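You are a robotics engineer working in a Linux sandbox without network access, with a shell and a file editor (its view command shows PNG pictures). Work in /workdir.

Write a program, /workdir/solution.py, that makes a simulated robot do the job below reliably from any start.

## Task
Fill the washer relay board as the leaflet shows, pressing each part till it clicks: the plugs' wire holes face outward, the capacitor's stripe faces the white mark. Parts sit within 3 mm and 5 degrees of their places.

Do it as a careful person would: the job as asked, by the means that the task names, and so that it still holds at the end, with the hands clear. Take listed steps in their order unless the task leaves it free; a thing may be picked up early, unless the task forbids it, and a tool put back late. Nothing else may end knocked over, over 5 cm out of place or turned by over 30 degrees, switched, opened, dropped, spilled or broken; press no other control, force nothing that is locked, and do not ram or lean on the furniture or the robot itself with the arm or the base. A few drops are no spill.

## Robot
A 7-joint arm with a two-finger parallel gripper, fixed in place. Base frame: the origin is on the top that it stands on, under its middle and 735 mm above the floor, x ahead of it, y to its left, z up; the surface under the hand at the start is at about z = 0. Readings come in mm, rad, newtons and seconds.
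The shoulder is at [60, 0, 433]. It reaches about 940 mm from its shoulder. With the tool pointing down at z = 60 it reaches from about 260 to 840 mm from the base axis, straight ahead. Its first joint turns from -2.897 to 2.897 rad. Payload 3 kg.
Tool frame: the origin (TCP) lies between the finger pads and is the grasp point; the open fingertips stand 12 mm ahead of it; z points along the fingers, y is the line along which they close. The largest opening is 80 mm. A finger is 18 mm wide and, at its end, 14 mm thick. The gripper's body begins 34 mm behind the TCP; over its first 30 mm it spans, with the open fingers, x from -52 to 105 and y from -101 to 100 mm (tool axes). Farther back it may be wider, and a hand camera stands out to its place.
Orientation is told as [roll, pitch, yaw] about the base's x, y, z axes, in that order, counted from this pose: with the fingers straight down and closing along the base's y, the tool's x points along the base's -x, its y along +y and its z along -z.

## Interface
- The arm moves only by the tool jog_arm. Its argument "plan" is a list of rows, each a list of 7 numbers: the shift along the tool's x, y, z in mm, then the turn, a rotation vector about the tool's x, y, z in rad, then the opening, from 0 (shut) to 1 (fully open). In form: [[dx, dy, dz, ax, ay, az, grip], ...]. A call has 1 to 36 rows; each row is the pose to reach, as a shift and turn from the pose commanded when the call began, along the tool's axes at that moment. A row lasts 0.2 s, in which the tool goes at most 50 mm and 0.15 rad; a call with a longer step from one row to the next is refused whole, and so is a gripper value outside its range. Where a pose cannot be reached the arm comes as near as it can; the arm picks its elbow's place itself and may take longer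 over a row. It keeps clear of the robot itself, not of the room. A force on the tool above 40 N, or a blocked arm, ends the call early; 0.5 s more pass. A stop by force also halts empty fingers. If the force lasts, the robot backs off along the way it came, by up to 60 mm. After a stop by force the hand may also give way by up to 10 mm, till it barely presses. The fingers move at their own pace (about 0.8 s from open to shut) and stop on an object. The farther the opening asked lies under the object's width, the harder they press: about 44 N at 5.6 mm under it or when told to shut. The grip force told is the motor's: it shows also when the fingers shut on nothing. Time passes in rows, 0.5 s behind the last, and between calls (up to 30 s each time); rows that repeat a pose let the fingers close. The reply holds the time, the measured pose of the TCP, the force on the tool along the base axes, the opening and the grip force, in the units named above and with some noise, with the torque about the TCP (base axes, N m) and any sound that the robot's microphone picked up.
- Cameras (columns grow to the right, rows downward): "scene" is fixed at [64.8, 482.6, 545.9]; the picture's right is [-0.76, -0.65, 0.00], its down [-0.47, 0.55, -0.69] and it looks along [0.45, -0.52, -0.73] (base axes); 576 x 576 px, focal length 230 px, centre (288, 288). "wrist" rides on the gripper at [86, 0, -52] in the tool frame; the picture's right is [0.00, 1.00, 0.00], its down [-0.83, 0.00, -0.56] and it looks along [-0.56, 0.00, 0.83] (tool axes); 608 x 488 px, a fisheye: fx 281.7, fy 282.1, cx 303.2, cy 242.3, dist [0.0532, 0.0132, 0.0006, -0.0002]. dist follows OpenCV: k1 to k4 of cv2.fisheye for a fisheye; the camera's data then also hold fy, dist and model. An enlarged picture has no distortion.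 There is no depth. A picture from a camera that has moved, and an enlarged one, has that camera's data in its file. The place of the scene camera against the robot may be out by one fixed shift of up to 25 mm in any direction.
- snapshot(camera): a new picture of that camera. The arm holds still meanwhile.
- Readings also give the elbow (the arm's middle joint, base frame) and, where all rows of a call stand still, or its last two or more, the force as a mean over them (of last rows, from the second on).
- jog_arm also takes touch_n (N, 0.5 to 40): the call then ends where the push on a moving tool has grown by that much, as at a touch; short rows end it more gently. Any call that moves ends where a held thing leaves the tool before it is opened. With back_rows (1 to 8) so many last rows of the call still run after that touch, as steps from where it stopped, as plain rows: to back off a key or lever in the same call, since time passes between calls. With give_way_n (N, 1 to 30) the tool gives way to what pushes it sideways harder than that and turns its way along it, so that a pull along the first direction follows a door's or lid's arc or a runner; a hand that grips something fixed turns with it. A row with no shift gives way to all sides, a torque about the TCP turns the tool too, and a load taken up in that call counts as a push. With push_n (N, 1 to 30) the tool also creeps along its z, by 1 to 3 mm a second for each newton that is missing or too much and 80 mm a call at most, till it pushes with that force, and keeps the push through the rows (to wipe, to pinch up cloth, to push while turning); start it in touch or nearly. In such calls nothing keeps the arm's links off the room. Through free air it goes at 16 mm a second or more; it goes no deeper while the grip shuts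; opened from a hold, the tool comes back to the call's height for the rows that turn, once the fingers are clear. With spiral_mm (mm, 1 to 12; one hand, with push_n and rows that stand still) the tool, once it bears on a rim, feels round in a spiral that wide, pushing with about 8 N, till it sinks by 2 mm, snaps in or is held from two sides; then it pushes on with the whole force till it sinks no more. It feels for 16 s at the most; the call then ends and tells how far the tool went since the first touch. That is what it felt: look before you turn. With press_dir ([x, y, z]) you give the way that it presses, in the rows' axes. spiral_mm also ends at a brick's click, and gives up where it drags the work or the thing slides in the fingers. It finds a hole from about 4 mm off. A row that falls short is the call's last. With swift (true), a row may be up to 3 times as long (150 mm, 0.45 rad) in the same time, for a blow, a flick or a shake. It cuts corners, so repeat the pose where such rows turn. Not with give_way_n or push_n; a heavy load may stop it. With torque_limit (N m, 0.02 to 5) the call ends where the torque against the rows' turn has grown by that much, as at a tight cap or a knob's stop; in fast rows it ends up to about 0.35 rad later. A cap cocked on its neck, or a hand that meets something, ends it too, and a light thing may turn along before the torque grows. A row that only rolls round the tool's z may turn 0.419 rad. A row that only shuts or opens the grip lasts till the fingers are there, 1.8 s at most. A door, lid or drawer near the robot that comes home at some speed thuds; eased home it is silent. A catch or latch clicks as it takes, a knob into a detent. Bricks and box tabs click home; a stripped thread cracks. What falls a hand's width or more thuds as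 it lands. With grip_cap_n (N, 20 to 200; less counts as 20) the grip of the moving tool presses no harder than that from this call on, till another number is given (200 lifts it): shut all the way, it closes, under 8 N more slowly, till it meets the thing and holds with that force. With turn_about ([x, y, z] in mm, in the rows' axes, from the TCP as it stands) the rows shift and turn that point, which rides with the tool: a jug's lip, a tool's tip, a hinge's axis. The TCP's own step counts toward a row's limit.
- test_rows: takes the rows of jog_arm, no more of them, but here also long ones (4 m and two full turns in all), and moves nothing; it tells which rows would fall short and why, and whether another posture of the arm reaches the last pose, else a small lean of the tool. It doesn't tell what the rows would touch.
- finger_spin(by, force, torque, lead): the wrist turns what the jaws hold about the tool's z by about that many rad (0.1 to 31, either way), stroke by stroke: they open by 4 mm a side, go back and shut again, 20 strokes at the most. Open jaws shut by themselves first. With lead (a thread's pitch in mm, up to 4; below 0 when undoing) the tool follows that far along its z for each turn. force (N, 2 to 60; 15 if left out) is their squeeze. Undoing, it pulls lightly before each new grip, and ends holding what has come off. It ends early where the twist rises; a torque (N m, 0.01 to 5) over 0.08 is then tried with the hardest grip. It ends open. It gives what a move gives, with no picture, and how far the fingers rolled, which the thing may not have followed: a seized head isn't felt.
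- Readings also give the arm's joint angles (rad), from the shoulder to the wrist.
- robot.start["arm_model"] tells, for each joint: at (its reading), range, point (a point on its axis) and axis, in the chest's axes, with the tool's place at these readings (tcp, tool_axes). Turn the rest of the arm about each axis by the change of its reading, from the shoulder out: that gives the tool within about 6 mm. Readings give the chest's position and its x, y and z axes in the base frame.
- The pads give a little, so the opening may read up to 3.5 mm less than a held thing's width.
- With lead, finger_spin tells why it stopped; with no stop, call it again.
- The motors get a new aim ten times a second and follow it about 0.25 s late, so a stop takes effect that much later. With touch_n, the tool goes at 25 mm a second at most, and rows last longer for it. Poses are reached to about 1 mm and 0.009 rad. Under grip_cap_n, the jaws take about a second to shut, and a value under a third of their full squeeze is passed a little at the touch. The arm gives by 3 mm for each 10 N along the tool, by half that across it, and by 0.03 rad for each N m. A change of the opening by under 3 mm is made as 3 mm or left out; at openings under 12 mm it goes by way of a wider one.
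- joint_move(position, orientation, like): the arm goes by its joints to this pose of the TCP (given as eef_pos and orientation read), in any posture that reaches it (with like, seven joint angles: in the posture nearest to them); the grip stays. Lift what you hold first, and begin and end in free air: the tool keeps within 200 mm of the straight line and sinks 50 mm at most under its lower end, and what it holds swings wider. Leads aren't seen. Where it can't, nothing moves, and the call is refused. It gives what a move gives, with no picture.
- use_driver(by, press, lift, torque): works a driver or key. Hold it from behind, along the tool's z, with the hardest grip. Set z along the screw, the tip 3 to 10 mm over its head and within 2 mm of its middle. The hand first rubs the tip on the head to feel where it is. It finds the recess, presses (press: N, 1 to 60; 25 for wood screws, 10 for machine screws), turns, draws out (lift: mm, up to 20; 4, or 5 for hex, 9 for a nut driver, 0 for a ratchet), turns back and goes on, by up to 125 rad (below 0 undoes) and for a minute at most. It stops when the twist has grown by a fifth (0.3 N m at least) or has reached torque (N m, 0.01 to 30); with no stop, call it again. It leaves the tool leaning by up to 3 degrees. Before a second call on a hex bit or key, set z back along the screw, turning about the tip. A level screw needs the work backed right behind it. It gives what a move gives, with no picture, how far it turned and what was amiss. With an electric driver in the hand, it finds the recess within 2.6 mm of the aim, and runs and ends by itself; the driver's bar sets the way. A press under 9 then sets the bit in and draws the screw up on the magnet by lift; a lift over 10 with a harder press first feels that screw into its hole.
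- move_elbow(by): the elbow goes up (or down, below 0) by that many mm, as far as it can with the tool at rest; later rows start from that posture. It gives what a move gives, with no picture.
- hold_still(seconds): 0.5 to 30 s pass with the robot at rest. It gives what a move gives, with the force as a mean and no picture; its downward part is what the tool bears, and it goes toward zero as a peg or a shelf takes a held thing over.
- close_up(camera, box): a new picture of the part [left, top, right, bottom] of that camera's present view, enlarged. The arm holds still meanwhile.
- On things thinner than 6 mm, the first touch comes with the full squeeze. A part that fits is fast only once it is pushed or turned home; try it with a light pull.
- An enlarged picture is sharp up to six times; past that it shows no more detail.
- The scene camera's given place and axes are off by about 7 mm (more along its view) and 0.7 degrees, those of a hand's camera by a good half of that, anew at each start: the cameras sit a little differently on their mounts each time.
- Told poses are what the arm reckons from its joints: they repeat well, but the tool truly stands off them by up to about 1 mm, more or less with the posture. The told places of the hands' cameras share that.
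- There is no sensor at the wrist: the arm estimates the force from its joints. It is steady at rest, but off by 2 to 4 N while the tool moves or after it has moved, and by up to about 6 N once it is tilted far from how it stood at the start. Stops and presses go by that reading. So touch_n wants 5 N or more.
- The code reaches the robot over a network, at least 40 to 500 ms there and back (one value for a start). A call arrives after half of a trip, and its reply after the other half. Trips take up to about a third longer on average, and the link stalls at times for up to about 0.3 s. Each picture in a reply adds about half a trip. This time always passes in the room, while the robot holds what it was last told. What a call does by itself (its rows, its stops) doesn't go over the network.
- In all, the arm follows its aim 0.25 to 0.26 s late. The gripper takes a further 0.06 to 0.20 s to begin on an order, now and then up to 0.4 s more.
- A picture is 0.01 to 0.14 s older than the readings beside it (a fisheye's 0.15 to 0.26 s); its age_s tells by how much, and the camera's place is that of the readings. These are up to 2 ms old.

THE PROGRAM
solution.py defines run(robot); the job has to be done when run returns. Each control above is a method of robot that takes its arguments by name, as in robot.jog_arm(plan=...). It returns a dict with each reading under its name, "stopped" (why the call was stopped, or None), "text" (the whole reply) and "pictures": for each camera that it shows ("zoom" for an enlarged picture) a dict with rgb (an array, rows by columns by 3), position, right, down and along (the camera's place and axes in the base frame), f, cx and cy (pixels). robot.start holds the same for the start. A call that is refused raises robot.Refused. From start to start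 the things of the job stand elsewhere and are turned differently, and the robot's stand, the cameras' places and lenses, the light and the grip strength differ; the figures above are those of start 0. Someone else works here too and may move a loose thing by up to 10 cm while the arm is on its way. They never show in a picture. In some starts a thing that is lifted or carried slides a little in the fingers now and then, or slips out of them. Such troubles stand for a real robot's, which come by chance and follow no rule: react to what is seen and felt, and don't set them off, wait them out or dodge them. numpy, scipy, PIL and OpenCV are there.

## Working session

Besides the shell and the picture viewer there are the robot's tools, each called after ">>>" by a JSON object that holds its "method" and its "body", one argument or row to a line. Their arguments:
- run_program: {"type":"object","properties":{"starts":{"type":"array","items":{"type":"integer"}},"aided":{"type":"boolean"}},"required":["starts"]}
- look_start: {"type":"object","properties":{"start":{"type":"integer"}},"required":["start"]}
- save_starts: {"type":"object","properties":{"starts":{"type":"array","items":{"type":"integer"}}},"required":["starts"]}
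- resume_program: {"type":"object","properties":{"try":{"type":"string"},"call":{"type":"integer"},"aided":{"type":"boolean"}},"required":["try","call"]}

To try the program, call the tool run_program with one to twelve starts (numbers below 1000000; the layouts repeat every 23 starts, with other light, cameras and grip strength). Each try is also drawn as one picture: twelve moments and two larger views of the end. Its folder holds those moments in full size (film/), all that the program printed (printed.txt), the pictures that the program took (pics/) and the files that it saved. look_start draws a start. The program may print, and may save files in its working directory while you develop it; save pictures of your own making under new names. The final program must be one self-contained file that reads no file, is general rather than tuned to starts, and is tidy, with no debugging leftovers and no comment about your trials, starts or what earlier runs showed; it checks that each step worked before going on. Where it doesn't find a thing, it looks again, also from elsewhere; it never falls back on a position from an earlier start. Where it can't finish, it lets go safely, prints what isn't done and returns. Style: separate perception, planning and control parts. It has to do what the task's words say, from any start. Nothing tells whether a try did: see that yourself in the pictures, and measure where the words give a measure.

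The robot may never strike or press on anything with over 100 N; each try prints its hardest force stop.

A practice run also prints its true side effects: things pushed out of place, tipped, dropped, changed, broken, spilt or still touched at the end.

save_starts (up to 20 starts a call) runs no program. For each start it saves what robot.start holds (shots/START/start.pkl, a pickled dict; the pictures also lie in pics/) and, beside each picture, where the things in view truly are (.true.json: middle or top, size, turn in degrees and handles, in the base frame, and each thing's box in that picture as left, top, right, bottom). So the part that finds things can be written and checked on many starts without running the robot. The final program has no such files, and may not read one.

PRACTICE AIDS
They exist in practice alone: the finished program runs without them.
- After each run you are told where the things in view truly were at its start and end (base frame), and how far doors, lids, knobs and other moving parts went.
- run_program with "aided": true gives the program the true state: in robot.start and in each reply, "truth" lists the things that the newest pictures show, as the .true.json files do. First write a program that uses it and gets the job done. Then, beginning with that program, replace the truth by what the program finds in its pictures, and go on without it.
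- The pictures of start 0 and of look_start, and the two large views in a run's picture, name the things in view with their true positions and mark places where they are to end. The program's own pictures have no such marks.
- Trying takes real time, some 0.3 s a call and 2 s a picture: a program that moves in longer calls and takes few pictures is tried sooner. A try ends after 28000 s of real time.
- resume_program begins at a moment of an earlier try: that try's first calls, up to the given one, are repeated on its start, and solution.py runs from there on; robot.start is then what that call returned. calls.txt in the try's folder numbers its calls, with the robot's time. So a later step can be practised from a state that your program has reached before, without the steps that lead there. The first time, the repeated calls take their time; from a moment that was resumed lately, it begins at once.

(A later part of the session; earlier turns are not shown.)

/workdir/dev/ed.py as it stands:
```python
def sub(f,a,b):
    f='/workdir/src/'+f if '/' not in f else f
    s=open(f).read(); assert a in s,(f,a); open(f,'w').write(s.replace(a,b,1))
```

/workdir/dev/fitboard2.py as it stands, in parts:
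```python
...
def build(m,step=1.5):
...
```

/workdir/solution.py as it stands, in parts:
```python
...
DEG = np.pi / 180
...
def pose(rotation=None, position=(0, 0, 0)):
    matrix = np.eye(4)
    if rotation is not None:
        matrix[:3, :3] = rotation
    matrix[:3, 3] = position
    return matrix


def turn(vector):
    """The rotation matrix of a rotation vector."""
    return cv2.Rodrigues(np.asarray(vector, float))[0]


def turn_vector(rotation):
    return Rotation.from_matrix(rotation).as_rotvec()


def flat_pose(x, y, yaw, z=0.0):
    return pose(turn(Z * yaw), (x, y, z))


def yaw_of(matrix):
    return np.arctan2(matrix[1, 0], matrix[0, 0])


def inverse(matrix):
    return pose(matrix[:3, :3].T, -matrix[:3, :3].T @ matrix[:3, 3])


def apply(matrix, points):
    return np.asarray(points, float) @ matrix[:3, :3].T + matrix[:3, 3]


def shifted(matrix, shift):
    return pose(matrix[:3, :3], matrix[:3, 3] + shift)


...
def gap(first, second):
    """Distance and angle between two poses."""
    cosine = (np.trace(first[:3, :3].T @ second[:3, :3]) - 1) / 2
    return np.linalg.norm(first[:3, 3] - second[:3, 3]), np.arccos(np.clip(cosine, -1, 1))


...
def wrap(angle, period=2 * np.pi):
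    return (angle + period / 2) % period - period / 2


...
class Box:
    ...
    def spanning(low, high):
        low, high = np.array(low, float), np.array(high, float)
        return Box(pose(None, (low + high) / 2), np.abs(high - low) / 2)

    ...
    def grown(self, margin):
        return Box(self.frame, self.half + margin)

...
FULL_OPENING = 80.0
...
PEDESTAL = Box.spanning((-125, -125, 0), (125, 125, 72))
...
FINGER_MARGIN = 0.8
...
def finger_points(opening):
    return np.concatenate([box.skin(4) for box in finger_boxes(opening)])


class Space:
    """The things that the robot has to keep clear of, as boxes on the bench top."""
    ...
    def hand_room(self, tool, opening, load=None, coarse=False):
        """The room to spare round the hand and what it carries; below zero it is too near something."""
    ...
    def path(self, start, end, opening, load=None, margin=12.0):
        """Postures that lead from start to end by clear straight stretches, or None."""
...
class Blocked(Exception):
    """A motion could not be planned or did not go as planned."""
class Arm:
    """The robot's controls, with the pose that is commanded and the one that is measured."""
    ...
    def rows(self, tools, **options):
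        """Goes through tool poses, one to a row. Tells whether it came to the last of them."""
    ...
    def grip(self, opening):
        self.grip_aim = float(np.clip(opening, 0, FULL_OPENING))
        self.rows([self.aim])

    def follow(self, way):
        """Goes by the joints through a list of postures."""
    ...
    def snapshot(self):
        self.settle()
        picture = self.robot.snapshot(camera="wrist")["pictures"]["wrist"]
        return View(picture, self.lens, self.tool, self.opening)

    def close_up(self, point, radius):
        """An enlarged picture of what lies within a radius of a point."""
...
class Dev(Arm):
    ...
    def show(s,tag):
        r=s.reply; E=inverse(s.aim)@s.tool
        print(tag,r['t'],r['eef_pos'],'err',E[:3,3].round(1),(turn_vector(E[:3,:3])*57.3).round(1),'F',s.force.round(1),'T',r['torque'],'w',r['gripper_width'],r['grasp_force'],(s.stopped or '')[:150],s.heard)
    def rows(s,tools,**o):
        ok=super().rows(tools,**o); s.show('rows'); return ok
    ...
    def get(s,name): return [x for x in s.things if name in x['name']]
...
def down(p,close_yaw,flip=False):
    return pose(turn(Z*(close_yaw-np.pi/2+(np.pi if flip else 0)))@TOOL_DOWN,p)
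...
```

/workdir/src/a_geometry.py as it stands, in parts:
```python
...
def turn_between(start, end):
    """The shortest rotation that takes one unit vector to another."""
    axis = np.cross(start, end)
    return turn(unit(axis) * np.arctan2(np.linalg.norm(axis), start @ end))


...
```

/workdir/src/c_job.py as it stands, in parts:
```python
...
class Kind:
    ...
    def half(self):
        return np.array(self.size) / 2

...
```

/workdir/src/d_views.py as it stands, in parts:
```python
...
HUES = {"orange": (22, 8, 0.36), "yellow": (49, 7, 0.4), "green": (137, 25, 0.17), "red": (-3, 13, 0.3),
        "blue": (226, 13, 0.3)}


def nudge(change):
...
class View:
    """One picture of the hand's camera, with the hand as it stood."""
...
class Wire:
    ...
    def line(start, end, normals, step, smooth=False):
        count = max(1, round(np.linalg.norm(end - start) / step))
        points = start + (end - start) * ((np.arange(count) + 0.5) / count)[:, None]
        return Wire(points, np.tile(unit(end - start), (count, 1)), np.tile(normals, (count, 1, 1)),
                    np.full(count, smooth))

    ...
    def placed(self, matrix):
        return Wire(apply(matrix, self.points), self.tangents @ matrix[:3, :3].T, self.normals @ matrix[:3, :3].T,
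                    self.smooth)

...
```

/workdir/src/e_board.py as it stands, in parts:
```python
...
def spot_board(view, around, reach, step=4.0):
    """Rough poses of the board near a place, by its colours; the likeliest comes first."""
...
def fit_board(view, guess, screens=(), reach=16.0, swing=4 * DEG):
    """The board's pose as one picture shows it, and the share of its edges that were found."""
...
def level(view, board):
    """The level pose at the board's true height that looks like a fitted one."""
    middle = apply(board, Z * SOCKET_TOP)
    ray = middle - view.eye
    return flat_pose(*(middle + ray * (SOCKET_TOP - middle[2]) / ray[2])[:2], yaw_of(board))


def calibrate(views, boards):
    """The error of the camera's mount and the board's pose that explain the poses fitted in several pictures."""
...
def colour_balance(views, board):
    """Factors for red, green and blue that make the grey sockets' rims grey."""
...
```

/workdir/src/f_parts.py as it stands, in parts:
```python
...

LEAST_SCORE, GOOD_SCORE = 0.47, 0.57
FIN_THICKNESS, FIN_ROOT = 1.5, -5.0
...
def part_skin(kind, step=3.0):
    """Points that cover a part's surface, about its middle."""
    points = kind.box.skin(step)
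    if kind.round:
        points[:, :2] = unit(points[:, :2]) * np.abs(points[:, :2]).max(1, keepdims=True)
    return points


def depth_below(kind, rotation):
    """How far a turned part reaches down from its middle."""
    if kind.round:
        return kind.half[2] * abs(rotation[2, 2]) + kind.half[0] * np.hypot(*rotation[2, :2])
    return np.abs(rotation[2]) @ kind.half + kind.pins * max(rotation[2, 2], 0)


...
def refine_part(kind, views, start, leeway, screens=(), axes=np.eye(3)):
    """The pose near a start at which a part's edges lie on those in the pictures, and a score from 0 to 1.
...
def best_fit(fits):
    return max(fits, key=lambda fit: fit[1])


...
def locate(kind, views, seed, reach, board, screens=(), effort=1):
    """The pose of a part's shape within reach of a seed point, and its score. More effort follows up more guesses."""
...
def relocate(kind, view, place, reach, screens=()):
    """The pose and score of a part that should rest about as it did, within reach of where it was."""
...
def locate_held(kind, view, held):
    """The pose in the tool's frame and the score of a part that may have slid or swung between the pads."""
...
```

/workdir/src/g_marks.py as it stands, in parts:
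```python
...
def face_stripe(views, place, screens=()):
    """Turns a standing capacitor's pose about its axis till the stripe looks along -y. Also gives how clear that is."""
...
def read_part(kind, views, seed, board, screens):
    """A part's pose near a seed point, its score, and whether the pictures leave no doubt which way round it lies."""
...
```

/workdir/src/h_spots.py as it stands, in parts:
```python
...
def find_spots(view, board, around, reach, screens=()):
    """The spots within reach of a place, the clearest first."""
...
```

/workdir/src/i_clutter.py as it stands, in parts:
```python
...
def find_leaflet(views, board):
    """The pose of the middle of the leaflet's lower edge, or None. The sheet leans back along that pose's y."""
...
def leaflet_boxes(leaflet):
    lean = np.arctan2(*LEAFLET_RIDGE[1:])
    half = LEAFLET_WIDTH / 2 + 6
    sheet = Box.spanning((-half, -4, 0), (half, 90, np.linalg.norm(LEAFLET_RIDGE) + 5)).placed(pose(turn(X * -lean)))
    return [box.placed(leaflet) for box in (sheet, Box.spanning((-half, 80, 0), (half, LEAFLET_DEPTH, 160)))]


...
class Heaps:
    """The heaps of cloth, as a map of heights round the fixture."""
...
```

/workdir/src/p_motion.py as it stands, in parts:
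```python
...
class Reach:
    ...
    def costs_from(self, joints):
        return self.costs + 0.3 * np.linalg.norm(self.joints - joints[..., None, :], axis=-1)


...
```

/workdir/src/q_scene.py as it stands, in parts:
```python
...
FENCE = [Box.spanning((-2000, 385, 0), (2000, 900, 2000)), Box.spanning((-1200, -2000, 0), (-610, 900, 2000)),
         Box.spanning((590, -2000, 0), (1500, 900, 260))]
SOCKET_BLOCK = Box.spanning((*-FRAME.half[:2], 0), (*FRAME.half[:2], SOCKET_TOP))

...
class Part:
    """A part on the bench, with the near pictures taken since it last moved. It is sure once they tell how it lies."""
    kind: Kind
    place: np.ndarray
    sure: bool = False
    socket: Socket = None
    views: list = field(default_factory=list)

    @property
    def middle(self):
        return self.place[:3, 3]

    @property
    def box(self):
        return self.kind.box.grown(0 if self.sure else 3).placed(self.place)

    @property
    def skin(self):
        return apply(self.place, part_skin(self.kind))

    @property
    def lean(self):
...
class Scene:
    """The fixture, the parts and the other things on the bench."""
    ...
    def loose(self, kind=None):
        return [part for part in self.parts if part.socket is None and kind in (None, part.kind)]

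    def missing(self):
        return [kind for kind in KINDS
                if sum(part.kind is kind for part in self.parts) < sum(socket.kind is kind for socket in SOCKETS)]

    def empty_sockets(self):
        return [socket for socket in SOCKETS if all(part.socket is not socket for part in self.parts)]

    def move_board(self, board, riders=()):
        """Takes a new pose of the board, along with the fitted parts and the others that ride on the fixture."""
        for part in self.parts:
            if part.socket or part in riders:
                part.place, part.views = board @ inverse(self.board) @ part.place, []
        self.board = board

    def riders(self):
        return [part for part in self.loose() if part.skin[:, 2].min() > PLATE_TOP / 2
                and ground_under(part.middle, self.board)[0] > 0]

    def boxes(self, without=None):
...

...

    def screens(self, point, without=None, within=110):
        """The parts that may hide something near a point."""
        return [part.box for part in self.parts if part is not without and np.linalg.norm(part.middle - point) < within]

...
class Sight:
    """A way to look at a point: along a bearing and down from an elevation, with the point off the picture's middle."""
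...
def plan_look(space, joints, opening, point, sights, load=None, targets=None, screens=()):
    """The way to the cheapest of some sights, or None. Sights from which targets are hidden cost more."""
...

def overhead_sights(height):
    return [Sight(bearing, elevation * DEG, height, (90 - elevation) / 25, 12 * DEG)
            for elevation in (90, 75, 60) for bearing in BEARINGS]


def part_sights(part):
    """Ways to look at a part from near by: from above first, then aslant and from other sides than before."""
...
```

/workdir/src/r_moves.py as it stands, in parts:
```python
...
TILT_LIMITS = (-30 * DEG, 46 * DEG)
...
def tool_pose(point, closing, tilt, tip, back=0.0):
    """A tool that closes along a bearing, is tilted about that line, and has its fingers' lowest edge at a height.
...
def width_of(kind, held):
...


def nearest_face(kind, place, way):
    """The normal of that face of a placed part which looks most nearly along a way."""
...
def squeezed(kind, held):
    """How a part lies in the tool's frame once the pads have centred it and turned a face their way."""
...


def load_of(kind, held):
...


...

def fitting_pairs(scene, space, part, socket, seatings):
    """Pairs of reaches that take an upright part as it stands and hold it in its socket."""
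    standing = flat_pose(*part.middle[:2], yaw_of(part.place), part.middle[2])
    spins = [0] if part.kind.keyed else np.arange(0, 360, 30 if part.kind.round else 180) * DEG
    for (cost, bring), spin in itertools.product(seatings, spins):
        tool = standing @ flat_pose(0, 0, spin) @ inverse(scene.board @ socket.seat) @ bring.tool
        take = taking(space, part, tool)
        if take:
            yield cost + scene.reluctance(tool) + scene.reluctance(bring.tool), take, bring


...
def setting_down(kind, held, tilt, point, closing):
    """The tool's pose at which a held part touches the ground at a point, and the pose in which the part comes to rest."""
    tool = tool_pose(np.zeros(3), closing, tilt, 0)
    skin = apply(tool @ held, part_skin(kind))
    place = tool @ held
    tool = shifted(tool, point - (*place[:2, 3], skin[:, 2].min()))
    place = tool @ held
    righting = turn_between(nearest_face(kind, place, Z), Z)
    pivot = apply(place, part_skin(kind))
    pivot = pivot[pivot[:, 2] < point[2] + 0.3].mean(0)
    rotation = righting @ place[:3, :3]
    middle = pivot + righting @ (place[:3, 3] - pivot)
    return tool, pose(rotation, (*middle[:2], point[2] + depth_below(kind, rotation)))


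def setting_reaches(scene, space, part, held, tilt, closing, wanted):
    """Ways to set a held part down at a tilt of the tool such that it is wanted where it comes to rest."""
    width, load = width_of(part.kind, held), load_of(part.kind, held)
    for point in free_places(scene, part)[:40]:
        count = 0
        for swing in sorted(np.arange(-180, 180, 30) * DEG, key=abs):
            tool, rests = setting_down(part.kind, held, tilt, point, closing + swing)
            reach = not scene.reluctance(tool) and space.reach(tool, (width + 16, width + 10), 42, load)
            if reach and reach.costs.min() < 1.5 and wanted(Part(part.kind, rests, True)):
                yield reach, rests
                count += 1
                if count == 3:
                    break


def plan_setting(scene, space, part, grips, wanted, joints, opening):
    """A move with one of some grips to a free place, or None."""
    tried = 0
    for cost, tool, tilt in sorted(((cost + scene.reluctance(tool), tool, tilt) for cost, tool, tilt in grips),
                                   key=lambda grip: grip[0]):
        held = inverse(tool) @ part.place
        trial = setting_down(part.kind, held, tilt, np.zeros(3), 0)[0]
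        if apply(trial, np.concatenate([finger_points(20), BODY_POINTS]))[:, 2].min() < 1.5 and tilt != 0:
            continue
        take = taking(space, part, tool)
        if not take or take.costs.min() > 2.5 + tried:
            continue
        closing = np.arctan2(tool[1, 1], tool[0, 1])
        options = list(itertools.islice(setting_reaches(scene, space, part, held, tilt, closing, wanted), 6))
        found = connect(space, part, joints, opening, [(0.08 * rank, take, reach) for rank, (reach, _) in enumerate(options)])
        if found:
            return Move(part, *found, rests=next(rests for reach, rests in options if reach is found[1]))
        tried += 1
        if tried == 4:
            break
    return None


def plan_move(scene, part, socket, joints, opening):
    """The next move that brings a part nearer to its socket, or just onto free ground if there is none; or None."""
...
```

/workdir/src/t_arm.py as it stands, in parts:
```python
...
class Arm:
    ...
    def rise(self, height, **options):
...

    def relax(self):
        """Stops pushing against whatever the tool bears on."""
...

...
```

```bash
cd /workdir && sed -i 's/GOOD_SCORE = 0.47, 0.57/GOOD_SCORE = 0.47, 0.62/' src/f_parts.py && python3 - <<'E'
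exec(open('dev/ed.py').read())
sub('q_scene.py','''def overhead_sights(height):
    return [Sight(bearing, elevation * DEG, height, (90 - elevation) / 25, 12 * DEG)
            for elevation in (90, 75, 60) for bearing in BEARINGS]
''','''def overhead_sights(height, before=()):
    """Ways to look down on a point, with the fingers hiding other patches than in the views before."""
    return [Sight(bearing, elevation * DEG, height + extra, (90 - elevation) / 25 + extra / 60
                  + sum(4 * max(turn(Z * bearing) @ Y @ view.told[:3, 0], 0) for view in before), 12 * DEG)
            for elevation in (90, 75, 60) for bearing in BEARINGS for extra in (0, 90)]


def board_sights(board, bearing, elevation):
    """Ways to look at the whole board from about one side, which is given in its axes."""
    return [Sight(yaw_of(board) + (bearing + swing) * DEG, (elevation + rise) * DEG, 245 + extra,
                  abs(swing) / 20 + rise / 10 + extra / 50, 4 * DEG)
            for swing in (0, -15, 15, -35, 35) for rise in (0, 10) for extra in (0, 45)]
''')
sub('q_scene.py','''    def screens(self, point, without=None, within=110):''','''    def part_at(self, point, within):
        near = [part for part in self.parts if np.linalg.norm((part.middle - point)[:2]) < within]
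        return min(near, key=lambda part: np.linalg.norm(part.middle - point), default=None)

    def is_open_ground(self, point):
        """Whether a point is clear of the heaps and the furniture, so that a part could lie there."""
        return self.heaps.height(point) < 20 and all(box.distance(point) > 0 for box in [*self.furniture, PEDESTAL])

    def screens(self, point, without=None, within=110):''')
E
cat > src/u_observer.py <<'E'


# ======================================================================================
# Control: going to look
# ======================================================================================

ABOVE_THE_BENCH = Space([Box.spanning((-1200, -1200, 0), (1200, 1200, 280))])
OVERVIEWS = np.array([(270, 0, 0), (330, 260, 0), (330, -260, 0), (180, 400, 0), (180, -400, 0)], float)
BOARD_SIDES = [(-90, 65), (190, 55), (-10, 55), (90, 80)]
STATIONS = np.array([(-290, -20, 0), (290, -20, 0)], float)
MORE_STATIONS = np.array([(0, 60, 0), (-280, 190, 0), (280, 190, 0), (-470, -90, 0), (470, -90, 0), (-260, -240, 0),
                          (260, -240, 0)], float)
LEAST_AGREEMENT = 0.45


class Observer:
    """Takes the pictures, and keeps the scene true to them."""

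    def __init__(self, arm):
        self.arm, self.scene = arm, None
        self.wide_views, self.scans, self.last_seen = [], [], []

    def go_look(self, space, point, sights, **options):
        way = plan_look(space, self.arm.joints, self.arm.opening, point, sights, **options)
        if way is not None:
            self.arm.follow(way)
        return way is not None

    def survey(self):
        """Finds the board, the things round it and the parts."""
        self.arm.rise(max(390 - self.arm.tool[2, 3], 0))
        board = self.find_board()
        for point in apply(board, [(250, 130, 0), (-250, 130, 0)]):
            if self.go_look(ABOVE_THE_BENCH, point, overhead_sights(520)):
                self.wide_views.append(self.arm.snapshot())
        self.map_bench(board)
        views, boards = self.view_board(BOARD_SIDES, 18)
        if len(views) < 2:
            raise Blocked("the board could not be measured")
        self.arm.lens.error, board, _ = calibrate(views, boards)
        self.arm.lens.balance = colour_balance(views, board)
        self.map_bench(board)
        for point in apply(board, STATIONS):
            if self.go_look(self.scene.space(), point, overhead_sights(380)):
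                self.wide_views.append(self.arm.snapshot())
                self.scan(point, 0.3)
        self.scene.heaps = Heaps(self.wide_views, board, self.scene.furniture[:-len(FENCE)])

    def find_board(self):
        """The board's rough pose, seen from high above."""
        for point in OVERVIEWS:
            if self.go_look(ABOVE_THE_BENCH, point, [Sight(swing * DEG, np.pi / 2, 520, abs(swing) / 20) for swing in (0, -30, 30)]):
                self.wide_views.append(self.arm.snapshot())
                for guess in spot_board(self.wide_views[-1], point, 480):
                    view = self.arm.close_up(guess[:3, 3], 150)
                    board, agreement = fit_board(view, guess)
                    if agreement > LEAST_AGREEMENT:
                        self.arm.lens.balance = colour_balance([view], board)
                        return level(view, board)
        raise Blocked("the board was not found")

    def map_bench(self, board):
        leaflet = find_leaflet(self.wide_views, board)
        furniture = [UNSEEN_LEAFLET.placed(board)] if leaflet is None else leaflet_boxes(leaflet)
        self.scene = Scene(board, furniture, Heaps(self.wide_views, board, furniture))

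    def view_board(self, sides, reach):
        """Pictures of the board from some sides, and its pose in each of those that show it well."""
        scene, views, boards = self.scene, [], []
        middle = apply(scene.board, Z * SOCKET_TOP)
        targets = apply(scene.board, [(socket.x, socket.y, SOCKET_TOP) for socket in SOCKETS])
        space = Space([box.grown(reach) for box in scene.boxes()], scene.heaps, -reach)
        for side in sides:
            if self.go_look(space, middle, board_sights(scene.board, *side), targets=targets):
                view = self.arm.close_up(middle, 125 + max(reach - 20, 0))
                board, agreement = fit_board(view, scene.board, scene.screens(middle, within=160), reach, reach / 5 * DEG)
                if agreement > LEAST_AGREEMENT:
                    views.append(view)
                    boards.append(board)
        return views, boards

    def measure_board(self, reach=10):
        """Finds the board again after it has moved. Parts on the plate go along with it."""
        scene = self.scene
        for tries in range(2):
            views, boards = self.view_board(BOARD_SIDES[:1] if tries == 0 else BOARD_SIDES[1:], reach)
            if views:
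                return scene.move_board(level(views[0], boards[0]), scene.riders())
        raise Blocked("the board was not found again")

    def scan(self, point, weakest, on_board=False):
        """Adds the parts not yet known that can be seen from here round a point."""
        scene, view = self.scene, self.arm.close_up(point, 240)
        self.scans.append((point, view))
        for spot in find_spots(view, scene.board, point, 235, scene.furniture):
            kinds = spot.kinds if spot.strength > 0.3 else [kind for kind in spot.kinds if kind in scene.missing()]
            over_board = FRAME.placed(scene.board).distance(spot.point) < 4
            if (spot.strength < weakest or not kinds or over_board > on_board or scene.part_at(spot.point, 17)
                    or not scene.is_open_ground(spot.point) or not scene.missing()):
                continue
            near, screens = self.arm.close_up(spot.point, 38), scene.screens(spot.point)
            place, score, kind = best_fit((*locate(kind, [near], spot.point, 13, scene.board, screens), kind) for kind in kinds)
            if score > 0.5 and not scene.part_at(place[:3, 3], 12):
                scene.parts.append(Part(kind, place))

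    def search(self):
        """Looks for the missing parts: where they were last seen, then from more and more other places."""
        scene = self.scene
        stations = apply(scene.board, STATIONS)
        for point in [*self.last_seen[::-1], *stations, *apply(scene.home, MORE_STATIONS), *self.last_seen, *stations]:
            for part in scene.loose():
                if scene.missing() and not part.sure and len(part.views) < MOST_VIEWS:
                    self.inspect(part)
            if not scene.missing():
                break
            before = [view for place, view in self.scans[-12:] if np.linalg.norm(place - point) < 60]
            if self.go_look(scene.space(), point, overhead_sights(380, before)):
                self.scan(point, 0.1, on_board=bool(self.last_seen) or len(before) > 1)
        self.last_seen.clear()

    def lose(self, part, point):
        self.scene.parts.remove(part)
        self.last_seen.append(point * (1, 1, 0))

    def inspect(self, part):
        """Looks at a part from near by till it is clear how it lies, or that it isn't there."""
        scene, misses = self.scene, 0
        while not part.sure and len(part.views) < MOST_VIEWS:
            screens = scene.screens(part.middle, part) + [FRAME.grown(-1).placed(scene.board)]
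            if not self.go_look(scene.space(), part.middle, part_sights(part), targets=part.skin[::5],
                                screens=[*screens, scene.heaps, *scene.furniture]):
                break
            part.views.append(self.arm.close_up(part.middle, 36))
            if not self.read(part, screens):
                misses += 1
                if misses == 2:
                    return self.lose(part, part.middle)
        part.sure = part.sure or len(part.views) > 2 + misses

    def read(self, part, screens):
        """Takes a part's pose from its pictures, or from the newest alone if it has moved. Tells whether it is there."""
        rivals = [kind for kind in KINDS if kind.colour == part.kind.colour or {kind.colour, part.kind.colour} <= set(NEUTRALS)]
        for views in (part.views, part.views[-1:])[:len(part.views)]:
            place, score, sure, kind = best_fit((*read_part(kind, views, part.middle, self.scene.board, screens), kind)
                                                for kind in ([part.kind] if part.known else rivals))
            if score > LEAST_SCORE:
                part.kind, part.place, part.sure, part.views = kind, place, sure, views
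                part.known = part.known or score > 0.7 or sure
                return True
        return False

    def confirm(self, part):
        """Takes a last look at a part from above it, and tells whether it still lies as it did."""
        view = self.arm.close_up(part.middle, 32)
        place, score = relocate(part.kind, view, part.place, 4, self.scene.screens(part.middle, part))
        distance, angle = gap(place, part.place)
        if score < LEAST_SCORE or distance > 4 or angle > 7 * DEG:
            part.doubt()
            return False
        part.place = place
        return True

    def measure_held(self, kind, held):
        """The pose in the tool's frame of the part between the fingers."""
        view = self.arm.close_up(apply(self.arm.tool, held[:3, 3]), 27)
        held, score = locate_held(kind, view, held)
        if score < 0.35:
            raise Blocked(f"the {kind.name} isn't seen between the fingers")
        if kind is CAPACITOR and (view.tool @ held)[2, 2] > 0.9:
            faced, clearness = face_stripe([view], view.tool @ held)
            held = inverse(view.tool) @ faced if clearness > 0.3 else held
        return held

    def measure_socket(self, socket, load):
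        """The pose of the board as it is seen from above one of its sockets."""
        scene = self.scene
        middle = apply(scene.board, (socket.x, socket.y, SOCKET_TOP))
        view = self.arm.close_up(middle, 85)
        board, agreement = fit_board(view, scene.board, scene.screens(middle, within=250) + load, 4, 0)
        if agreement < LEAST_AGREEMENT:
            raise Blocked(f"socket {socket.name} isn't where it was")
        return board

    def seating_error(self, part):
        """How far a fitted part is seen to stand out of its socket, and how far it is turned; None if it isn't seen."""
        scene = self.scene
        view = self.arm.close_up(part.middle, 30)
        screens = scene.screens(part.middle, part) + [SOCKET_BLOCK.grown(-0.5).placed(scene.board)]
        starts = [shifted(part.place, Z * rise) for rise in (0, 2.5, 5)]
        place, score = best_fit(refine_part(part.kind, [view], start, (0.1, 0.1, 2, 0.02, 0.02, 0.02), screens) for start in starts)
        return (place[2, 3] - part.middle[2], gap(place, part.place)[1]) if score > 0.4 else None
E
cat > src/v_hand.py <<'E'


# ======================================================================================
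# Control: taking parts, setting them down and pressing them home
# ======================================================================================

TOUCH = 8.0
PRESSES = (29.0, 37.0)


class Hand:
    """Carries out moves, and checks each stage by sight, by feel or by ear."""

    def __init__(self, arm, observer):
        self.arm, self.observer, self.scene = arm, observer, observer.scene
        self.part, self.held = None, None

    def make(self, move):
        self.take(move)
        self.carry(move.bring)
        if move.socket:
            self.fit(move)
        else:
            self.set_down(move.bring, move.held)

    def fail(self, tool, why):
        self.scene.failed_reaches.append(tool)
        raise Blocked(why)

    def take(self, move):
        arm, part, reach = self.arm, move.part, move.take
        arm.grip(reach.opening)
        arm.follow(move.way)
        if not self.observer.confirm(part):
            raise Blocked(f"the {part.kind.name} isn't as it was")
        tool = part.place @ inverse(move.held)
        arm.line(shifted(tool, reach.back))
        if not arm.line(tool, step=5, touch_n=TOUCH + 1):
            part.doubt()
            arm.line(shifted(tool, reach.back), step=10)
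            self.fail(reach.tool, f"the fingers met something on their way to the {part.kind.name}")
        held = squeezed(part.kind, inverse(arm.tool) @ part.place)
        arm.grip(0)
        if not self.fits_the_jaws(part.kind, held):
            part.doubt()
            arm.grip(reach.opening)
            arm.line(shifted(tool, reach.back), step=10)
            self.fail(reach.tool, f"the fingers didn't close on the {part.kind.name} as they should")
        self.part, self.held = part, held
        self.scene.parts.remove(part)
        if not arm.line(shifted(tool, reach.back), step=10):
            self.fail(reach.tool, f"the {part.kind.name} didn't come up")

    def fits_the_jaws(self, kind, held):
        return -4.0 < self.arm.opening - width_of(kind, held) < 2.0

    def carry(self, reach, give=35.0):
        """Brings the held part to the start of a reach."""
        arm, load = self.arm, load_of(self.part.kind, self.held)
        order = np.argsort(reach.costs_from(arm.joints))
        ways = (self.scene.space(give=give).path(arm.joints, reach.joints[index], arm.opening, load)
                for give in (0, give) for index in (order[0], order[len(order) // 2]))
        way = next((way for way in ways if way is not None), None)
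        if way is None:
            self.fail(reach.tool, f"there is no way for the {self.part.kind.name}")
        arm.follow(way)

    def look_at_load(self):
        if not self.fits_the_jaws(self.part.kind, self.held):
            raise Blocked(f"the {self.part.kind.name} has slipped")
        self.held = self.observer.measure_held(self.part.kind, self.held)

    def let_go(self, place, opening, back):
        """Opens the fingers and draws back, leaving the part at about a pose."""
        part, self.part = self.part, None
        part.place = place
        self.scene.parts.append(part)
        self.arm.relax()
        self.arm.grip(opening)
        self.arm.line(shifted(self.arm.aim, back), step=9)
        return part

    def set_down(self, reach, planned):
        """Lowers the held part till it touches the ground, leaning as it was planned to, and lets it go."""
        arm, kind = self.arm, self.part.kind
        self.look_at_load()
        ground = apply(reach.tool @ planned, part_skin(kind))[:, 2].min()
        swing = turn_vector(self.held[:3, :3] @ planned[:3, :3].T)[1]
        space = self.scene.space(give=35)
        for share in (1, 0.5, 0):
            tool = reach.tool @ pose(turn(Y * -swing * share))
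            tool = shifted(tool, Z * (ground - apply(tool @ self.held, part_skin(kind))[:, 2].min()))
            if space.hand_room(tool, reach.opening) > -FINGER_MARGIN:
                break
        if not arm.line(shifted(tool, Z * 4), step=6, touch_n=TOUCH + 2):
            arm.line(reach.start, step=10)
            self.fail(reach.tool, f"the place for the {kind.name} isn't free")
        arm.line(shifted(tool, Z * -2), step=1, touch_n=6)
        self.let_go(coming_to_rest(kind, tool @ self.held), reach.opening, reach.back).doubt()

    def fit(self, move):
        """Brings the held part into its socket and presses it till it clicks."""
        arm, socket, kind = self.arm, move.socket, self.part.kind
        for _ in range(3):
            self.look_at_load()
            board = self.observer.measure_socket(socket, [kind.box.grown(1).placed(arm.tool @ self.held)])
            seat = nearest_seat(board, socket, move.bring.tool @ self.held)
            tool = shifted(seat, Z * (socket.seat[2, 3] - seat[2, 3]) * 0) @ inverse(self.held)
            if self.scene.space(give=35).hand_room(self.scene.board @ inverse(board) @ tool, move.bring.opening) < -1.5:
                raise Blocked(f"the {kind.name} sits badly in the fingers")
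            clicks = arm.clicks
            depth = self.press(tool)
            if arm.clicks > clicks or depth < 2:
                break
            arm.relax()
            arm.line(move.bring.start, step=9)
        else:
            self.fail(move.bring.tool, f"the {kind.name} doesn't go into {socket.name}")
        clicked = arm.clicks > clicks
        part = self.let_go(self.scene.board @ inverse(board) @ seat, move.bring.opening, move.bring.back)
        part.socket, part.views = socket, []
        if not clicked:
            clicked = self.press_on_top(part, move.bring.tool)
        error = self.observer.seating_error(part)
        if error is None and not clicked or error is not None and (error[0] > 2.5 or error[1] > 6 * DEG) and not clicked:
            part.socket = None
            part.doubt()
            self.fail(move.bring.tool, f"the {kind.name} doesn't sit in {socket.name}")

    def press(self, tool):
        """Lowers the held part towards its seat, feels for the socket if it meets the rim, and presses.

        Gives the height over the seat at which the tool ended.
        """
        arm, clicks = self.arm, self.arm.clicks

        def height():
            return arm.tool[2, 3] - tool[2, 3]

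        arm.line(shifted(tool, Z * 20))
        if not arm.line(shifted(tool, Z * 8), step=4, touch_n=TOUCH + 2):
            return height()
        arm.line(shifted(tool, Z * -5), step=1, touch_n=TOUCH)
        if height() > 3 and arm.clicks == clicks:
            arm.rows([arm.aim] * 4, push_n=28, spiral_mm=4, press_dir=(-Z @ arm.aim[:3, :3]).tolist())
        for force in PRESSES:
            if arm.clicks == clicks and height() < 3:
                arm.line(shifted(arm.aim, Z * -12), step=1, touch_n=force)
        return height()

    def press_on_top(self, part, like):
        """Presses a part home with the shut fingertips. Tells whether it clicked."""
        arm, clicks = self.arm, self.arm.clicks
        tips = finger_points(0) @ like[:3, :3].T
        lowest = tips[tips[:, 2] < tips[:, 2].min() + 1].mean(0)
        tool = pose(like[:3, :3], part.middle + Z * part.kind.half[2] - lowest)
        arm.grip(0)
        arm.line(shifted(tool, Z * 12))
        arm.line(shifted(tool, Z * -12), step=1, touch_n=PRESSES[-1])
        arm.line(shifted(tool, Z * 25), step=9)
        arm.grip(40)
        return arm.clicks > clicks

    def recover(self):
        """After a mishap: gets clear, and sets down what is still held or notes where it was lost."""
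        arm = self.arm
        if self.scene.space(give=35).hand_room(arm.tool, arm.opening) < 3:
            arm.relax()
            arm.rise(25, touch_n=20)
        if self.part is None:
            return
        if arm.opening < min(self.part.kind.size) - 5:
            self.observer.last_seen.append(arm.tool[:3, 3] * (1, 1, 0))
            self.part = None
            arm.grip(FULL_OPENING / 2)
            return
        self.part.place = arm.tool @ self.held
        for reach in emergency_reaches(self.scene, self.part, self.held, arm.tool):
            try:
                self.carry(reach)
                return self.set_down(reach, self.held)
            except Blocked:
                continue
        raise Blocked(f"the {self.part.kind.name} could not be set down")
E
cat > src/w_job.py <<'E'


# ======================================================================================
# The job, step by step
# ======================================================================================

MOST_MOVES = 14


class Fitter:
    """Fills the sockets in the leaflet's order."""

    def __init__(self, arm):
        self.arm, self.observer = arm, Observer(arm)
        self.scene = self.hand = None

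    def work(self):
        self.observer.survey()
        self.scene, self.hand = self.observer.scene, Hand(self.arm, self.observer)
        for socket in SOCKETS:
            if not self.fill(socket):
                break

    def fill(self, socket):
        for _ in range(MOST_MOVES):
            try:
                self.advance(socket)
            except Blocked as trouble:
                print(f"{socket.name}: {trouble}")
                self.hand.recover()
            if socket not in self.scene.empty_sockets():
                return True
        return False

    def advance(self, socket):
        """Does the next thing that brings a socket nearer to being filled."""
        scene, arm = self.scene, self.arm
        while unsure := [part for part in scene.loose() if not part.sure and not part.views]:
            part = min(unsure, key=lambda part: np.linalg.norm(part.middle - arm.tool[:3, 3]))
            self.observer.inspect(part)
            part.views = part.views or [None]
        if socket.kind in scene.missing():
            self.observer.search()
        for part in sorted(scene.loose(socket.kind), key=lambda part: (not part.sure, not part.upright, -part.last_moved)):
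            move = plan_move(scene, part, socket, arm.joints, arm.opening)
            if move:
                part.last_moved = arm.reply["t"]
                return self.hand.make(move)
        raise Blocked(f"there is no way to bring a {socket.kind.name}")


def run(robot):
    fitter = Fitter(Arm(robot))
    try:
        fitter.work()
    except Blocked as trouble:
        print(f"Stopped: {trouble}")
    empty = fitter.scene.empty_sockets() if fitter.scene else SOCKETS
    print("Not done: " + ", ".join(socket.name for socket in empty) if empty else "The board is filled.")
E
python3 - <<'E'
exec(open('dev/ed.py').read())
sub('q_scene.py','''    views: list = field(default_factory=list)

''','''    views: list = field(default_factory=list)
    known: bool = False
    last_moved: float = 0.0

    def doubt(self):
        self.sure, self.views = False, []

''')
sub('q_scene.py','''SOCKET_BLOCK =''','''UNSEEN_LEAFLET = Box.spanning((-620, 135, 0), (620, 400, 275))
MOST_VIEWS = 5
SOCKET_BLOCK =''')
sub('d_views.py','''        "blue": (226, 13, 0.3)}
''','''        "blue": (226, 13, 0.3)}
NEUTRALS = ("black", "white", "metal")
''')
sub('r_moves.py','''    """The tool's pose at which a held part touches the ground at a point, and the pose in which the part comes to rest."""
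    tool = tool_pose(np.zeros(3), closing, tilt, 0)
    skin = apply(tool @ held, part_skin(kind))
    place = tool @ held
    tool = shifted(tool, point - (*place[:2, 3], skin[:, 2].min()))
    place = tool @ held
    righting = turn_between(nearest_face(kind, place, Z), Z)
    pivot = apply(place, part_skin(kind))
    pivot = pivot[pivot[:, 2] < point[2] + 0.3].mean(0)
    rotation = righting @ place[:3, :3]
    middle = pivot + righting @ (place[:3, 3] - pivot)
    return tool, pose(rotation, (*middle[:2], point[2] + depth_below(kind, rotation)))
''','''    """The tool's pose at which a held part touches the ground at a point."""
    tool = tool_pose(np.zeros(3), closing, tilt, 0)
    return shifted(tool, point - (*(tool @ held)[:2, 3], apply(tool @ held, part_skin(kind))[:, 2].min()))


def coming_to_rest(kind, place):
    """The pose into which a part falls that is let go while it touches the ground."""
    righting = turn_between(nearest_face(kind, place, Z), Z)
    skin = apply(place, part_skin(kind))
    ground = skin[:, 2].min()
    pivot = skin[skin[:, 2] < ground + 0.3].mean(0)
    middle = pivot + righting @ (place[:3, 3] - pivot)
    return pose(righting @ place[:3, :3], (*middle[:2], ground + depth_below(kind, righting @ place[:3, :3])))
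''')
sub('r_moves.py','''            tool, rests = setting_down(part.kind, held, tilt, point, closing + swing)
''','''            tool = setting_down(part.kind, held, tilt, point, closing + swing)
            rests = coming_to_rest(part.kind, tool @ held)
''')
sub('r_moves.py','setting_down(part.kind, held, tilt, np.zeros(3), 0)[0]','setting_down(part.kind, held, tilt, np.zeros(3), 0)')
sub('r_moves.py','''def plan_setting(''','''def emergency_reaches(scene, part, held, tool):
    """A few ways to set a held part down on the face that is nearest to looking down."""
    up = nearest_face(part.kind, tool @ held, Z) @ tool[:3, :3]
    tilt = np.clip(np.arctan2(up[0], -up[2]), *TILT_LIMITS)
    closing, space = np.arctan2(tool[1, 1], tool[0, 1]), scene.space(give=14)
    found = itertools.chain(*(setting_reaches(scene, space, part, held, angle, closing, lambda _: True) for angle in (tilt, 0)))
    return [reach for reach, _ in itertools.islice(found, 0, 9, 3)]


def plan_setting(''')
sub('r_moves.py','''def fitting_pairs(''','''def nearest_seat(board, socket, place):
    """Of the poses in which a part may sit in its socket, the nearest to a given one."""
    seat = board @ socket.seat
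    spin = yaw_of(inverse(seat) @ place)
    return seat @ flat_pose(0, 0, 0 if socket.kind.keyed else spin if socket.kind.round else spin - wrap(spin, np.pi))


def fitting_pairs(''')
sub('v_hand.py','shifted(seat, Z * (socket.seat[2, 3] - seat[2, 3]) * 0) @ inverse','seat @ inverse')
E
cat > build.sh <<'E'
#!/bin/bash
# build.sh [dev] : concatenates src into solution.py (with dev: plus tracing)
cd /workdir; cat src/*.py > solution.py
if [ "$1" = dev ]; then cat dev/trace.py $2 >> solution.py; fi
python3 -c "import ast;ast.parse(open('solution.py').read())"; wc -l solution.py
E
chmod +x build.sh
cat > dev/trace.py <<'E'


# ---------------------------------------------------------------- DEV TRACE
import pickle, time, io
np.set_printoptions(precision=2, suppress=True, linewidth=200)
class _D: n=0; log=[]; things=[]; t0=time.time(); arm=None; scene=None
def _p(*a): print(_D.n,*a,flush=True)
def _f(a,d=1): return '('+' '.join(f'{x:.{d}f}' for x in np.ravel(a))+')'
def _pp(T): return _f(T[:3,3])+f' tilt {np.degrees(np.arccos(np.clip(T[2,2],-1,1))):.0f} yaw {np.degrees(yaw_of(T)):.1f}'
def _dd(A,B): E=inverse(A)@B; return _f(E[:3,3])+_f(np.degrees(turn_vector(E[:3,:3])))
def _truth(p):
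    if not _D.things: return ''
    t=min(_D.things,key=lambda t:np.linalg.norm(np.subtract(t['centre'],p)))
    return f" | true {t['name'][:9]} d{_f(np.subtract(p,t['centre']))} tilt {t['tilt']} yaw {t['yaw']}"
class _Proxy:
    def __init__(s,r): s.r=r; s.start=r.start; s.Refused=r.Refused
    def __getattr__(s,n):
        def call(**k):
            _D.n+=1; r=getattr(s.r,n)(**k)
            t=r.get('truth'); t=t['things'] if isinstance(t,dict) else t
            if t: _D.things=[x for x in t if 'size' in x and max(x['size'])<40]
            if n in('jog_arm','joint_move') and (r.get('stopped') or r.get('heard') or 'touch_n' in k and k['touch_n']>15):
                _p('   ',n,{a:k[a] for a in k if a in('touch_n','push_n')},r['eef_pos'],'F',r['force'],'w',r['gripper_width'],(r.get('stopped') or '').split(';')[0][-60:],r.get('heard') or '',r.get('the tool went since the first touch') or '')
            return r
        return call
_vi=View.__init__
def _vinit(s,*a): _vi(s,*a); s.n=_D.n
View.__init__=_vinit
View.__getstate__=lambda s:{k:v for k,v in vars(s).items() if k not in('rgb','layers')}
def _plain(x):
    if isinstance(x,View): return ('View',x.__getstate__()|{'lens':(x.lens.error,x.lens.balance)})
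    if isinstance(x,Kind): return ('Kind',KINDS.index(x))
    if isinstance(x,Box): return ('Box',x.frame,x.half)
    if isinstance(x,Socket): return ('Socket',SOCKETS.index(x))
    if isinstance(x,Part): return ('Part',{k:_plain(v) for k,v in vars(x).items()})
    if isinstance(x,(list,tuple)): return [_plain(y) for y in x]
    return x if isinstance(x,(np.ndarray,int,float,str,bool,np.floating,np.bool_)) else None
def _wrap(name,show,keep=True):
    f=globals()[name]
    def g(*a,**k):
        t=time.time(); pa=_plain(a) if keep else None; r=f(*a,**k); s=show(r,*a,**k)
        if keep: _D.log.append((_D.n,name,pa,_plain(r)))
        if s: _p(name,s,f'[{time.time()-t:.0f}s]'*(time.time()-t>3))
        return r
    globals()[name]=g
_wrap('fit_board',lambda r,v,g,*a,**k:f'{r[1]:.2f} {_dd(g,r[0])}')
_wrap('calibrate',lambda r,*a:f'{_f(r[0],3)} {_pp(r[1])} worst {r[2]:.2f}')
_wrap('find_leaflet',lambda r,*a:'None' if r is None else _pp(r))
_wrap('read_part',lambda r,k,vs,*a:f'{k.name} v{[v.n for v in vs]} {r[1]:.2f} {"SURE " if r[2] else ""}{_pp(r[0])}'+_truth(r[0][:3,3]) if r[1]>.4 else f'{k.name} {r[1]:.2f}')
_wrap('relocate',lambda r,k,v,T,*a:f'{k.name} {r[1]:.2f} d{_f(r[0][:3,3]-T[:3,3])} {np.degrees(gap(T,r[0])[1]):.1f}')
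_wrap('locate_held',lambda r,k,v,T:f'{k.name} {r[1]:.2f} d{_f(r[0][:3,3]-T[:3,3])}{_f(np.degrees(turn_vector(r[0][:3,:3]@T[:3,:3].T)))}'+_truth(apply(v.tool,r[0][:3,3])))
_wrap('face_stripe',lambda r,vs,T,*a:f'{r[1]:.2f} turned {np.degrees(gap(T,r[0])[1]):.0f} yaw {np.degrees(yaw_of(r[0])):.0f}')
_wrap('orient',lambda r,k,vs,*a:'' if len(vs)<2 or min(r[1:])>.3 else f'{k.name} {r[1]:.2f} {r[2]:.2f}')
_wrap('find_spots',lambda r,*a:'')
def _tilt(T): return f'{np.degrees(np.arcsin(T[2,0])):.0f}'
def _sm(m,scene,part,socket,q,w):
    _D.log.append((_D.n,'scene',dict(home=scene.home,board=scene.board,furniture=_plain(scene.furniture),parts=_plain(scene.parts),failed=list(scene.failed_reaches),kept=list(scene.kept_free),part=scene.parts.index(part),socket=_plain(socket),q=q,w=w),None))
    return f'== {socket.name if socket else "-"} {part.kind.name} '+('NONE' if not m else f'{"FIT" if m.socket else "SET"} tilt {_tilt(m.take.tool)}>{_tilt(m.bring.tool)} open {m.take.opening:.0f} to {_f(m.bring.tool[:3,3],0)}')
_wrap('plan_move',_sm,False)
def _wm(cls,name,show):
    f=getattr(cls,name)
    def g(s,*a,**k):
        r=f(s,*a,**k); t=show(r,s,*a,**k)
        if t: _p(name,t)
        return r
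    setattr(cls,name,g)
_wm(Observer,'scan',lambda r,s,*a,**k:'missing '+str([x.name for x in s.scene.missing()])+f' parts {len(s.scene.parts)}')
_wm(Observer,'seating_error',lambda r,s,p:('None' if r is None else f'{r[0]:.1f} {np.degrees(r[1]):.1f}')+_truth(p.middle))
_wm(Hand,'press',lambda r,s,T:f'{r:.1f} off {_f((s.arm.tool-T)[:2,3])}')
_run=run
def run(robot):
    oi=Observer.__init__
    def ni(s,arm): oi(s,arm); _D.obs=s
    Observer.__init__=ni
    try: _run(_Proxy(robot))
    finally:
        H=_D.obs.scene and _D.obs.scene.heaps
        pickle.dump(dict(log=_D.log,heaps=H and (H.to_map,H.heights)),open('trace.pkl','wb')); _p('real',round(time.time()-_D.t0),'robot',_D.obs.arm.reply['t'])
E
./build.sh dev; python3 -c "
import runpy; runpy.run_path('solution.py')"
```

```text
2484 solution.py
```

```bash
cd /workdir && python3 - <<'E'
exec(open('dev/ed.py').read())
sub('w_job.py','''        while unsure := [part for part in scene.loose() if not part.sure and not part.views]:
            part = min(unsure, key=lambda part: np.linalg.norm(part.middle - arm.tool[:3, 3]))
            self.observer.inspect(part)
            part.views = part.views or [None]
''','''        self.observer.inspect_all()
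''')
sub('u_observer.py','''            for part in scene.loose():
                if scene.missing() and not part.sure and len(part.views) < MOST_VIEWS:
                    self.inspect(part)
            if not scene.missing():
                break
''','''            if not scene.missing():
                break
''')
sub('u_observer.py','''len(before) > 1)
''','''len(before) > 1)
                self.inspect_all()
''')
sub('u_observer.py','''    def inspect(self, part):''','''    def inspect_all(self):
        waiting = [part for part in self.scene.loose() if not part.sure]
        while waiting:
            part = min(waiting, key=lambda part: np.linalg.norm(part.middle - self.arm.tool[:3, 3]))
            waiting.remove(part)
            self.inspect(part)

    def inspect(self, part):''')
E
./build.sh dev
```

```text
2486 solution.py
```

>>> {"method": "run_program", "body": {
  "starts": [120,133],
  "aided": true
}}

```text
start 120: the program crashed; ended at 0 s after 1 calls; force stops 0; side effects: none; picture: runs/015_start120/film.png
truly, at the start (base frame, mm): small transformer middle [213.0, 174.0, 22.0], turned 176.0 degrees; can capacitor middle [249.0, -300.0, 18.0], turned -13.0 degrees; heat sink middle [198.0, 110.0, 22.0], turned 0.0 degrees; heater relay middle [170.0, -400.0, 16.0], turned -131.0 degrees; cube relay middle [298.0, 137.0, 17.0], turned 129.0 degrees; cube relay middle [254.0, 138.0, 17.0], turned 107.0 degrees; cube relay middle [280.0, -374.0, 17.0], turned -2.0 degrees; fuse carrier middle [222.0, -367.0, 15.0], turned -25.0 degrees; red terminal plug middle [263.0, -446.0, 16.0], turned 88.0 degrees; blue terminal plug middle [268.0, -243.0, 16.0], turned 170.0 degrees; washer relay board middle [230.0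, -115.0, 22.0], turned -90.0 degrees; relay fixture plate middle [230.0, -115.0, 13.0], turned -90.0 degrees
truly, at the end (base frame, mm): small transformer middle [213.0, 174.0, 22.0], turned 176.0 degrees; can capacitor middle [249.0, -300.0, 18.0], turned -13.0 degrees; heat sink middle [198.0, 110.0, 22.0], turned 0.0 degrees; heater relay middle [170.0, -400.0, 16.0], turned -131.0 degrees; cube relay middle [298.0, 137.0, 17.0], turned 129.0 degrees; cube relay middle [254.0, 138.0, 17.0], turned 107.0 degrees; cube relay middle [280.0, -374.0, 17.0], turned -2.0 degrees; fuse carrier middle [222.0, -367.0, 15.0], turned -25.0 degrees; red terminal plug middle [263.0, -446.0, 16.0], turned 88.0 degrees; blue terminal plug middle [268.0, -243.0, 16.0], turned 170.0 degrees; washer relay board middle [230.0, -115.0, 22.0], turned -90.0 degrees; relay fixture plate middle [230.0, -115.0, 13.0], turned -90.0 degrees
1 real 0 robot 0.0
Traceback (most recent call last):
  File "solution.py", line 2483, in run
    try: _run(_Proxy(robot))
         ~~~~^^^^^^^^^^^^^^^
  File "solution.py", line 2404, in run
    fitter.work()
    ~~~~~~~~~~~^^
  File "solution.py", line 2370, in work
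    self.observer.survey()
    ~~~~~~~~~~~~~~~~~~~~^^
  File "solution.py", line 2003, in survey
    self.arm.rise(max(390 - self.arm.tool[2, 3], 0))
    ~~~~~~~~~~~~~^^^^^^^^^^^^^^^^^^^^^^^^^^^^^^^^^^^
  File "solution.py", line 1926, in rise
    return self.line(shifted(self.aim, Z * height), step=12, **options)
           ~~~~~~~~~^^^^^^^^^^^^^^^^^^^^^^^^^^^^^^^^^^^^^^^^^^^^^^^^^^^
  File "solution.py", line 1923, in line
    return all(self.rows(tools[first:first + 36], **options) for first in range(0, len(tools), 36))
  File "solution.py", line 1923, in <genexpr>
    return all(self.rows(tools[first:first + 36], **options) for first in range(0, len(tools), 36))
               ~~~~~~~~~^^^^^^^^^^^^^^^^^^^^^^^^^^^^^^^^^^^^
  File "solution.py", line 1909, in rows
    self.read(self.robot.jog_arm(plan=plan, **options))
              ~~~~~~~~~~~~~~~~~~^^^^^^^^^^^^^^^^^^^^^^
  File "solution.py", line 2427, in call
    _D.n+=1; r=getattr(s.r,n)(**k)
               ~~~~~~~~~~~~~~^^^^^
Refused: 1.00125 is not a number from 0 to 1

start 133: the program ran to its end; ended at 214 s after 132 calls; force stops 0; side effects: none; picture: runs/015_start133/film.png
truly, at the start (base frame, mm): small transformer middle [239.0, 712.0, 22.0], turned -169.0 degrees; can capacitor middle [283.0, 242.0, 18.0], turned -69.0 degrees; heat sink middle [198.0, 610.0, 22.0], turned 0.0 degrees; heater relay middle [260.0, 95.0, 20.0], turned 0.0 degrees; cube relay middle [294.0, 179.0, 17.0], turned -1.0 degrees; fuse carrier middle [171.0, 114.0, 15.0], turned 90.0 degrees; red terminal plug middle [223.0, 52.0, 16.0], turned -57.0 degrees; blue terminal plug middle [158.0, 248.0, 16.0], turned -142.0 degrees; relay board leaflet middle [505.0, 49.0, 133.0], turned -107.0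 degrees; yellow towel middle [259.0, -87.0, 24.0], its own corners [[277.0, -3.0, 3.0], [333.0, -93.0, 5.0], [291.0, -237.0, 13.0], [282.0, -22.0, 40.0]], 24% lying open
truly, at the end (base frame, mm): heater relay middle [260.0, 95.0, 20.0], turned 0.0 degrees; cube relay middle [294.0, 179.0, 17.0], turned -1.0 degrees; fuse carrier middle [171.0, 114.0, 15.0], turned 90.0 degrees; red terminal plug middle [223.0, 52.0, 16.0], turned -57.0 degrees; blue terminal plug middle [158.0, 248.0, 16.0], turned -142.0 degrees; relay board leaflet middle [505.0, 49.0, 133.0], turned -107.0 degrees; yellow towel middle [259.0, -87.0, 24.0], its own corners [[277.0, -3.0, 3.0], [333.0, -93.0, 5.0], [291.0, -237.0, 13.0], [282.0, -22.0, 40.0]], 24% lying open; washer relay board middle [230.0, 385.0, 22.0], turned -90.0 degrees; relay fixture plate middle [230.0, 385.0, 13.0], turned -90.0 degrees; insulating tape middle [350.0, -340.0, 235.0], turned 0.0 degrees
 true cube rela d(-0.0 -0.8 -0.8) tilt 90 yaw -1.0 
82 read_part cube relay v[74, 78, 82] 0.88 SURE (293.6 178.2 16.3) tilt 90 yaw -1.8 | true cube rela d(-0.4 -0.8 -0.7) tilt 90 yaw -1.0 
85 read_part capacitor v[85] 0.91 (282.9 241.6 16.8) tilt 90 yaw 18.0 | true can capac d(-0.1 -0.4 -1.2) tilt 90 yaw -69.0 
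85 read_part blue plug v[85] 0.59 (286.1 236.8 20.5) tilt 90 yaw 101.6 | true can capac d(3.1 -5.2 2.5) tilt 90 yaw -69.0 
89 read_part capacitor v[85, 89] 0.80 SURE (282.9 241.7 17.6) tilt 90 yaw 17.9 | true can capac d(-0.1 -0.3 -0.4) tilt 90 yaw -69.0 
95 read_part fuse carrier v[95] 0.94 (171.7 113.3 14.5) tilt 90 yaw -89.3 | true fuse carr d(0.7 -0.7 -0.5) tilt 90 yaw 90.0 
100 read_part fuse carrier v[95, 100] 0.91 SURE (171.8 113.6 14.2) tilt 90 yaw -90.1 | true fuse carr d(0.8 -0.4 -0.8) tilt 90 yaw 90.0 
105 read_part red plug v[105] 0.96 (223.7 52.3 15.6) tilt 97 yaw -56.8 | true red termi d(0.7 0.3 -0.4) tilt 90 yaw -57.0 
109 orient red plug 0.90 0.00 
109 read_part red plug v[105, 109] 0.83 SURE (222.9 52.3 15.8) tilt 90 yaw -56.5 | true red termi d(-0.1 0.3 -0.2) tilt 90 yaw -57.0 
C1: the arm refused a move (it found no way there; nothing moved)
115 read_part heat sink 0.39 
115 read_part cube relay 0.39 
115 read_part buzzer 0.28 
115 read_part white plug 0.38 
119 read_part heat sink 0.22 [15s]
119 read_part cube relay 0.35 [4s]
119 read_part buzzer 0.25 [3s]
119 read_part white plug 0.29 [5s]
119 read_part heat sink 0.07 
119 read_part cube relay 0.14 
119 read_part buzzer 0.14 
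119 read_part white plug 0.13 
C1: the arm refused a move (it found no way there; nothing moved)
C1: the arm refused a move (it found no way there; nothing moved)
C1: the arm refused a move (it found no way there; nothing moved)
C1: the arm refused a move (it found no way there; nothing moved)
C1: the arm refused a move (it found no way there; nothing moved)
C1: the arm refused a move (it found no way there; nothing moved)
C1: the arm refused a move (it found no way there; nothing moved)
C1: the arm refused a move (it found no way there; nothing moved)
C1: the arm refused a move (it found no way there; nothing moved)
C1: the arm refused a move (it found no way there; nothing moved)
C1: the arm refused a move (it found no way there; nothing moved)
C1: the arm refused a move (it found no way there; nothing moved)
C1: the arm refused a move (it found no way there; nothing moved)
Not done: C1, T1, K4, HS, K1, K2, K3, F1, BZ, J3, J2, J1
132 real 294 robot 181.0
```

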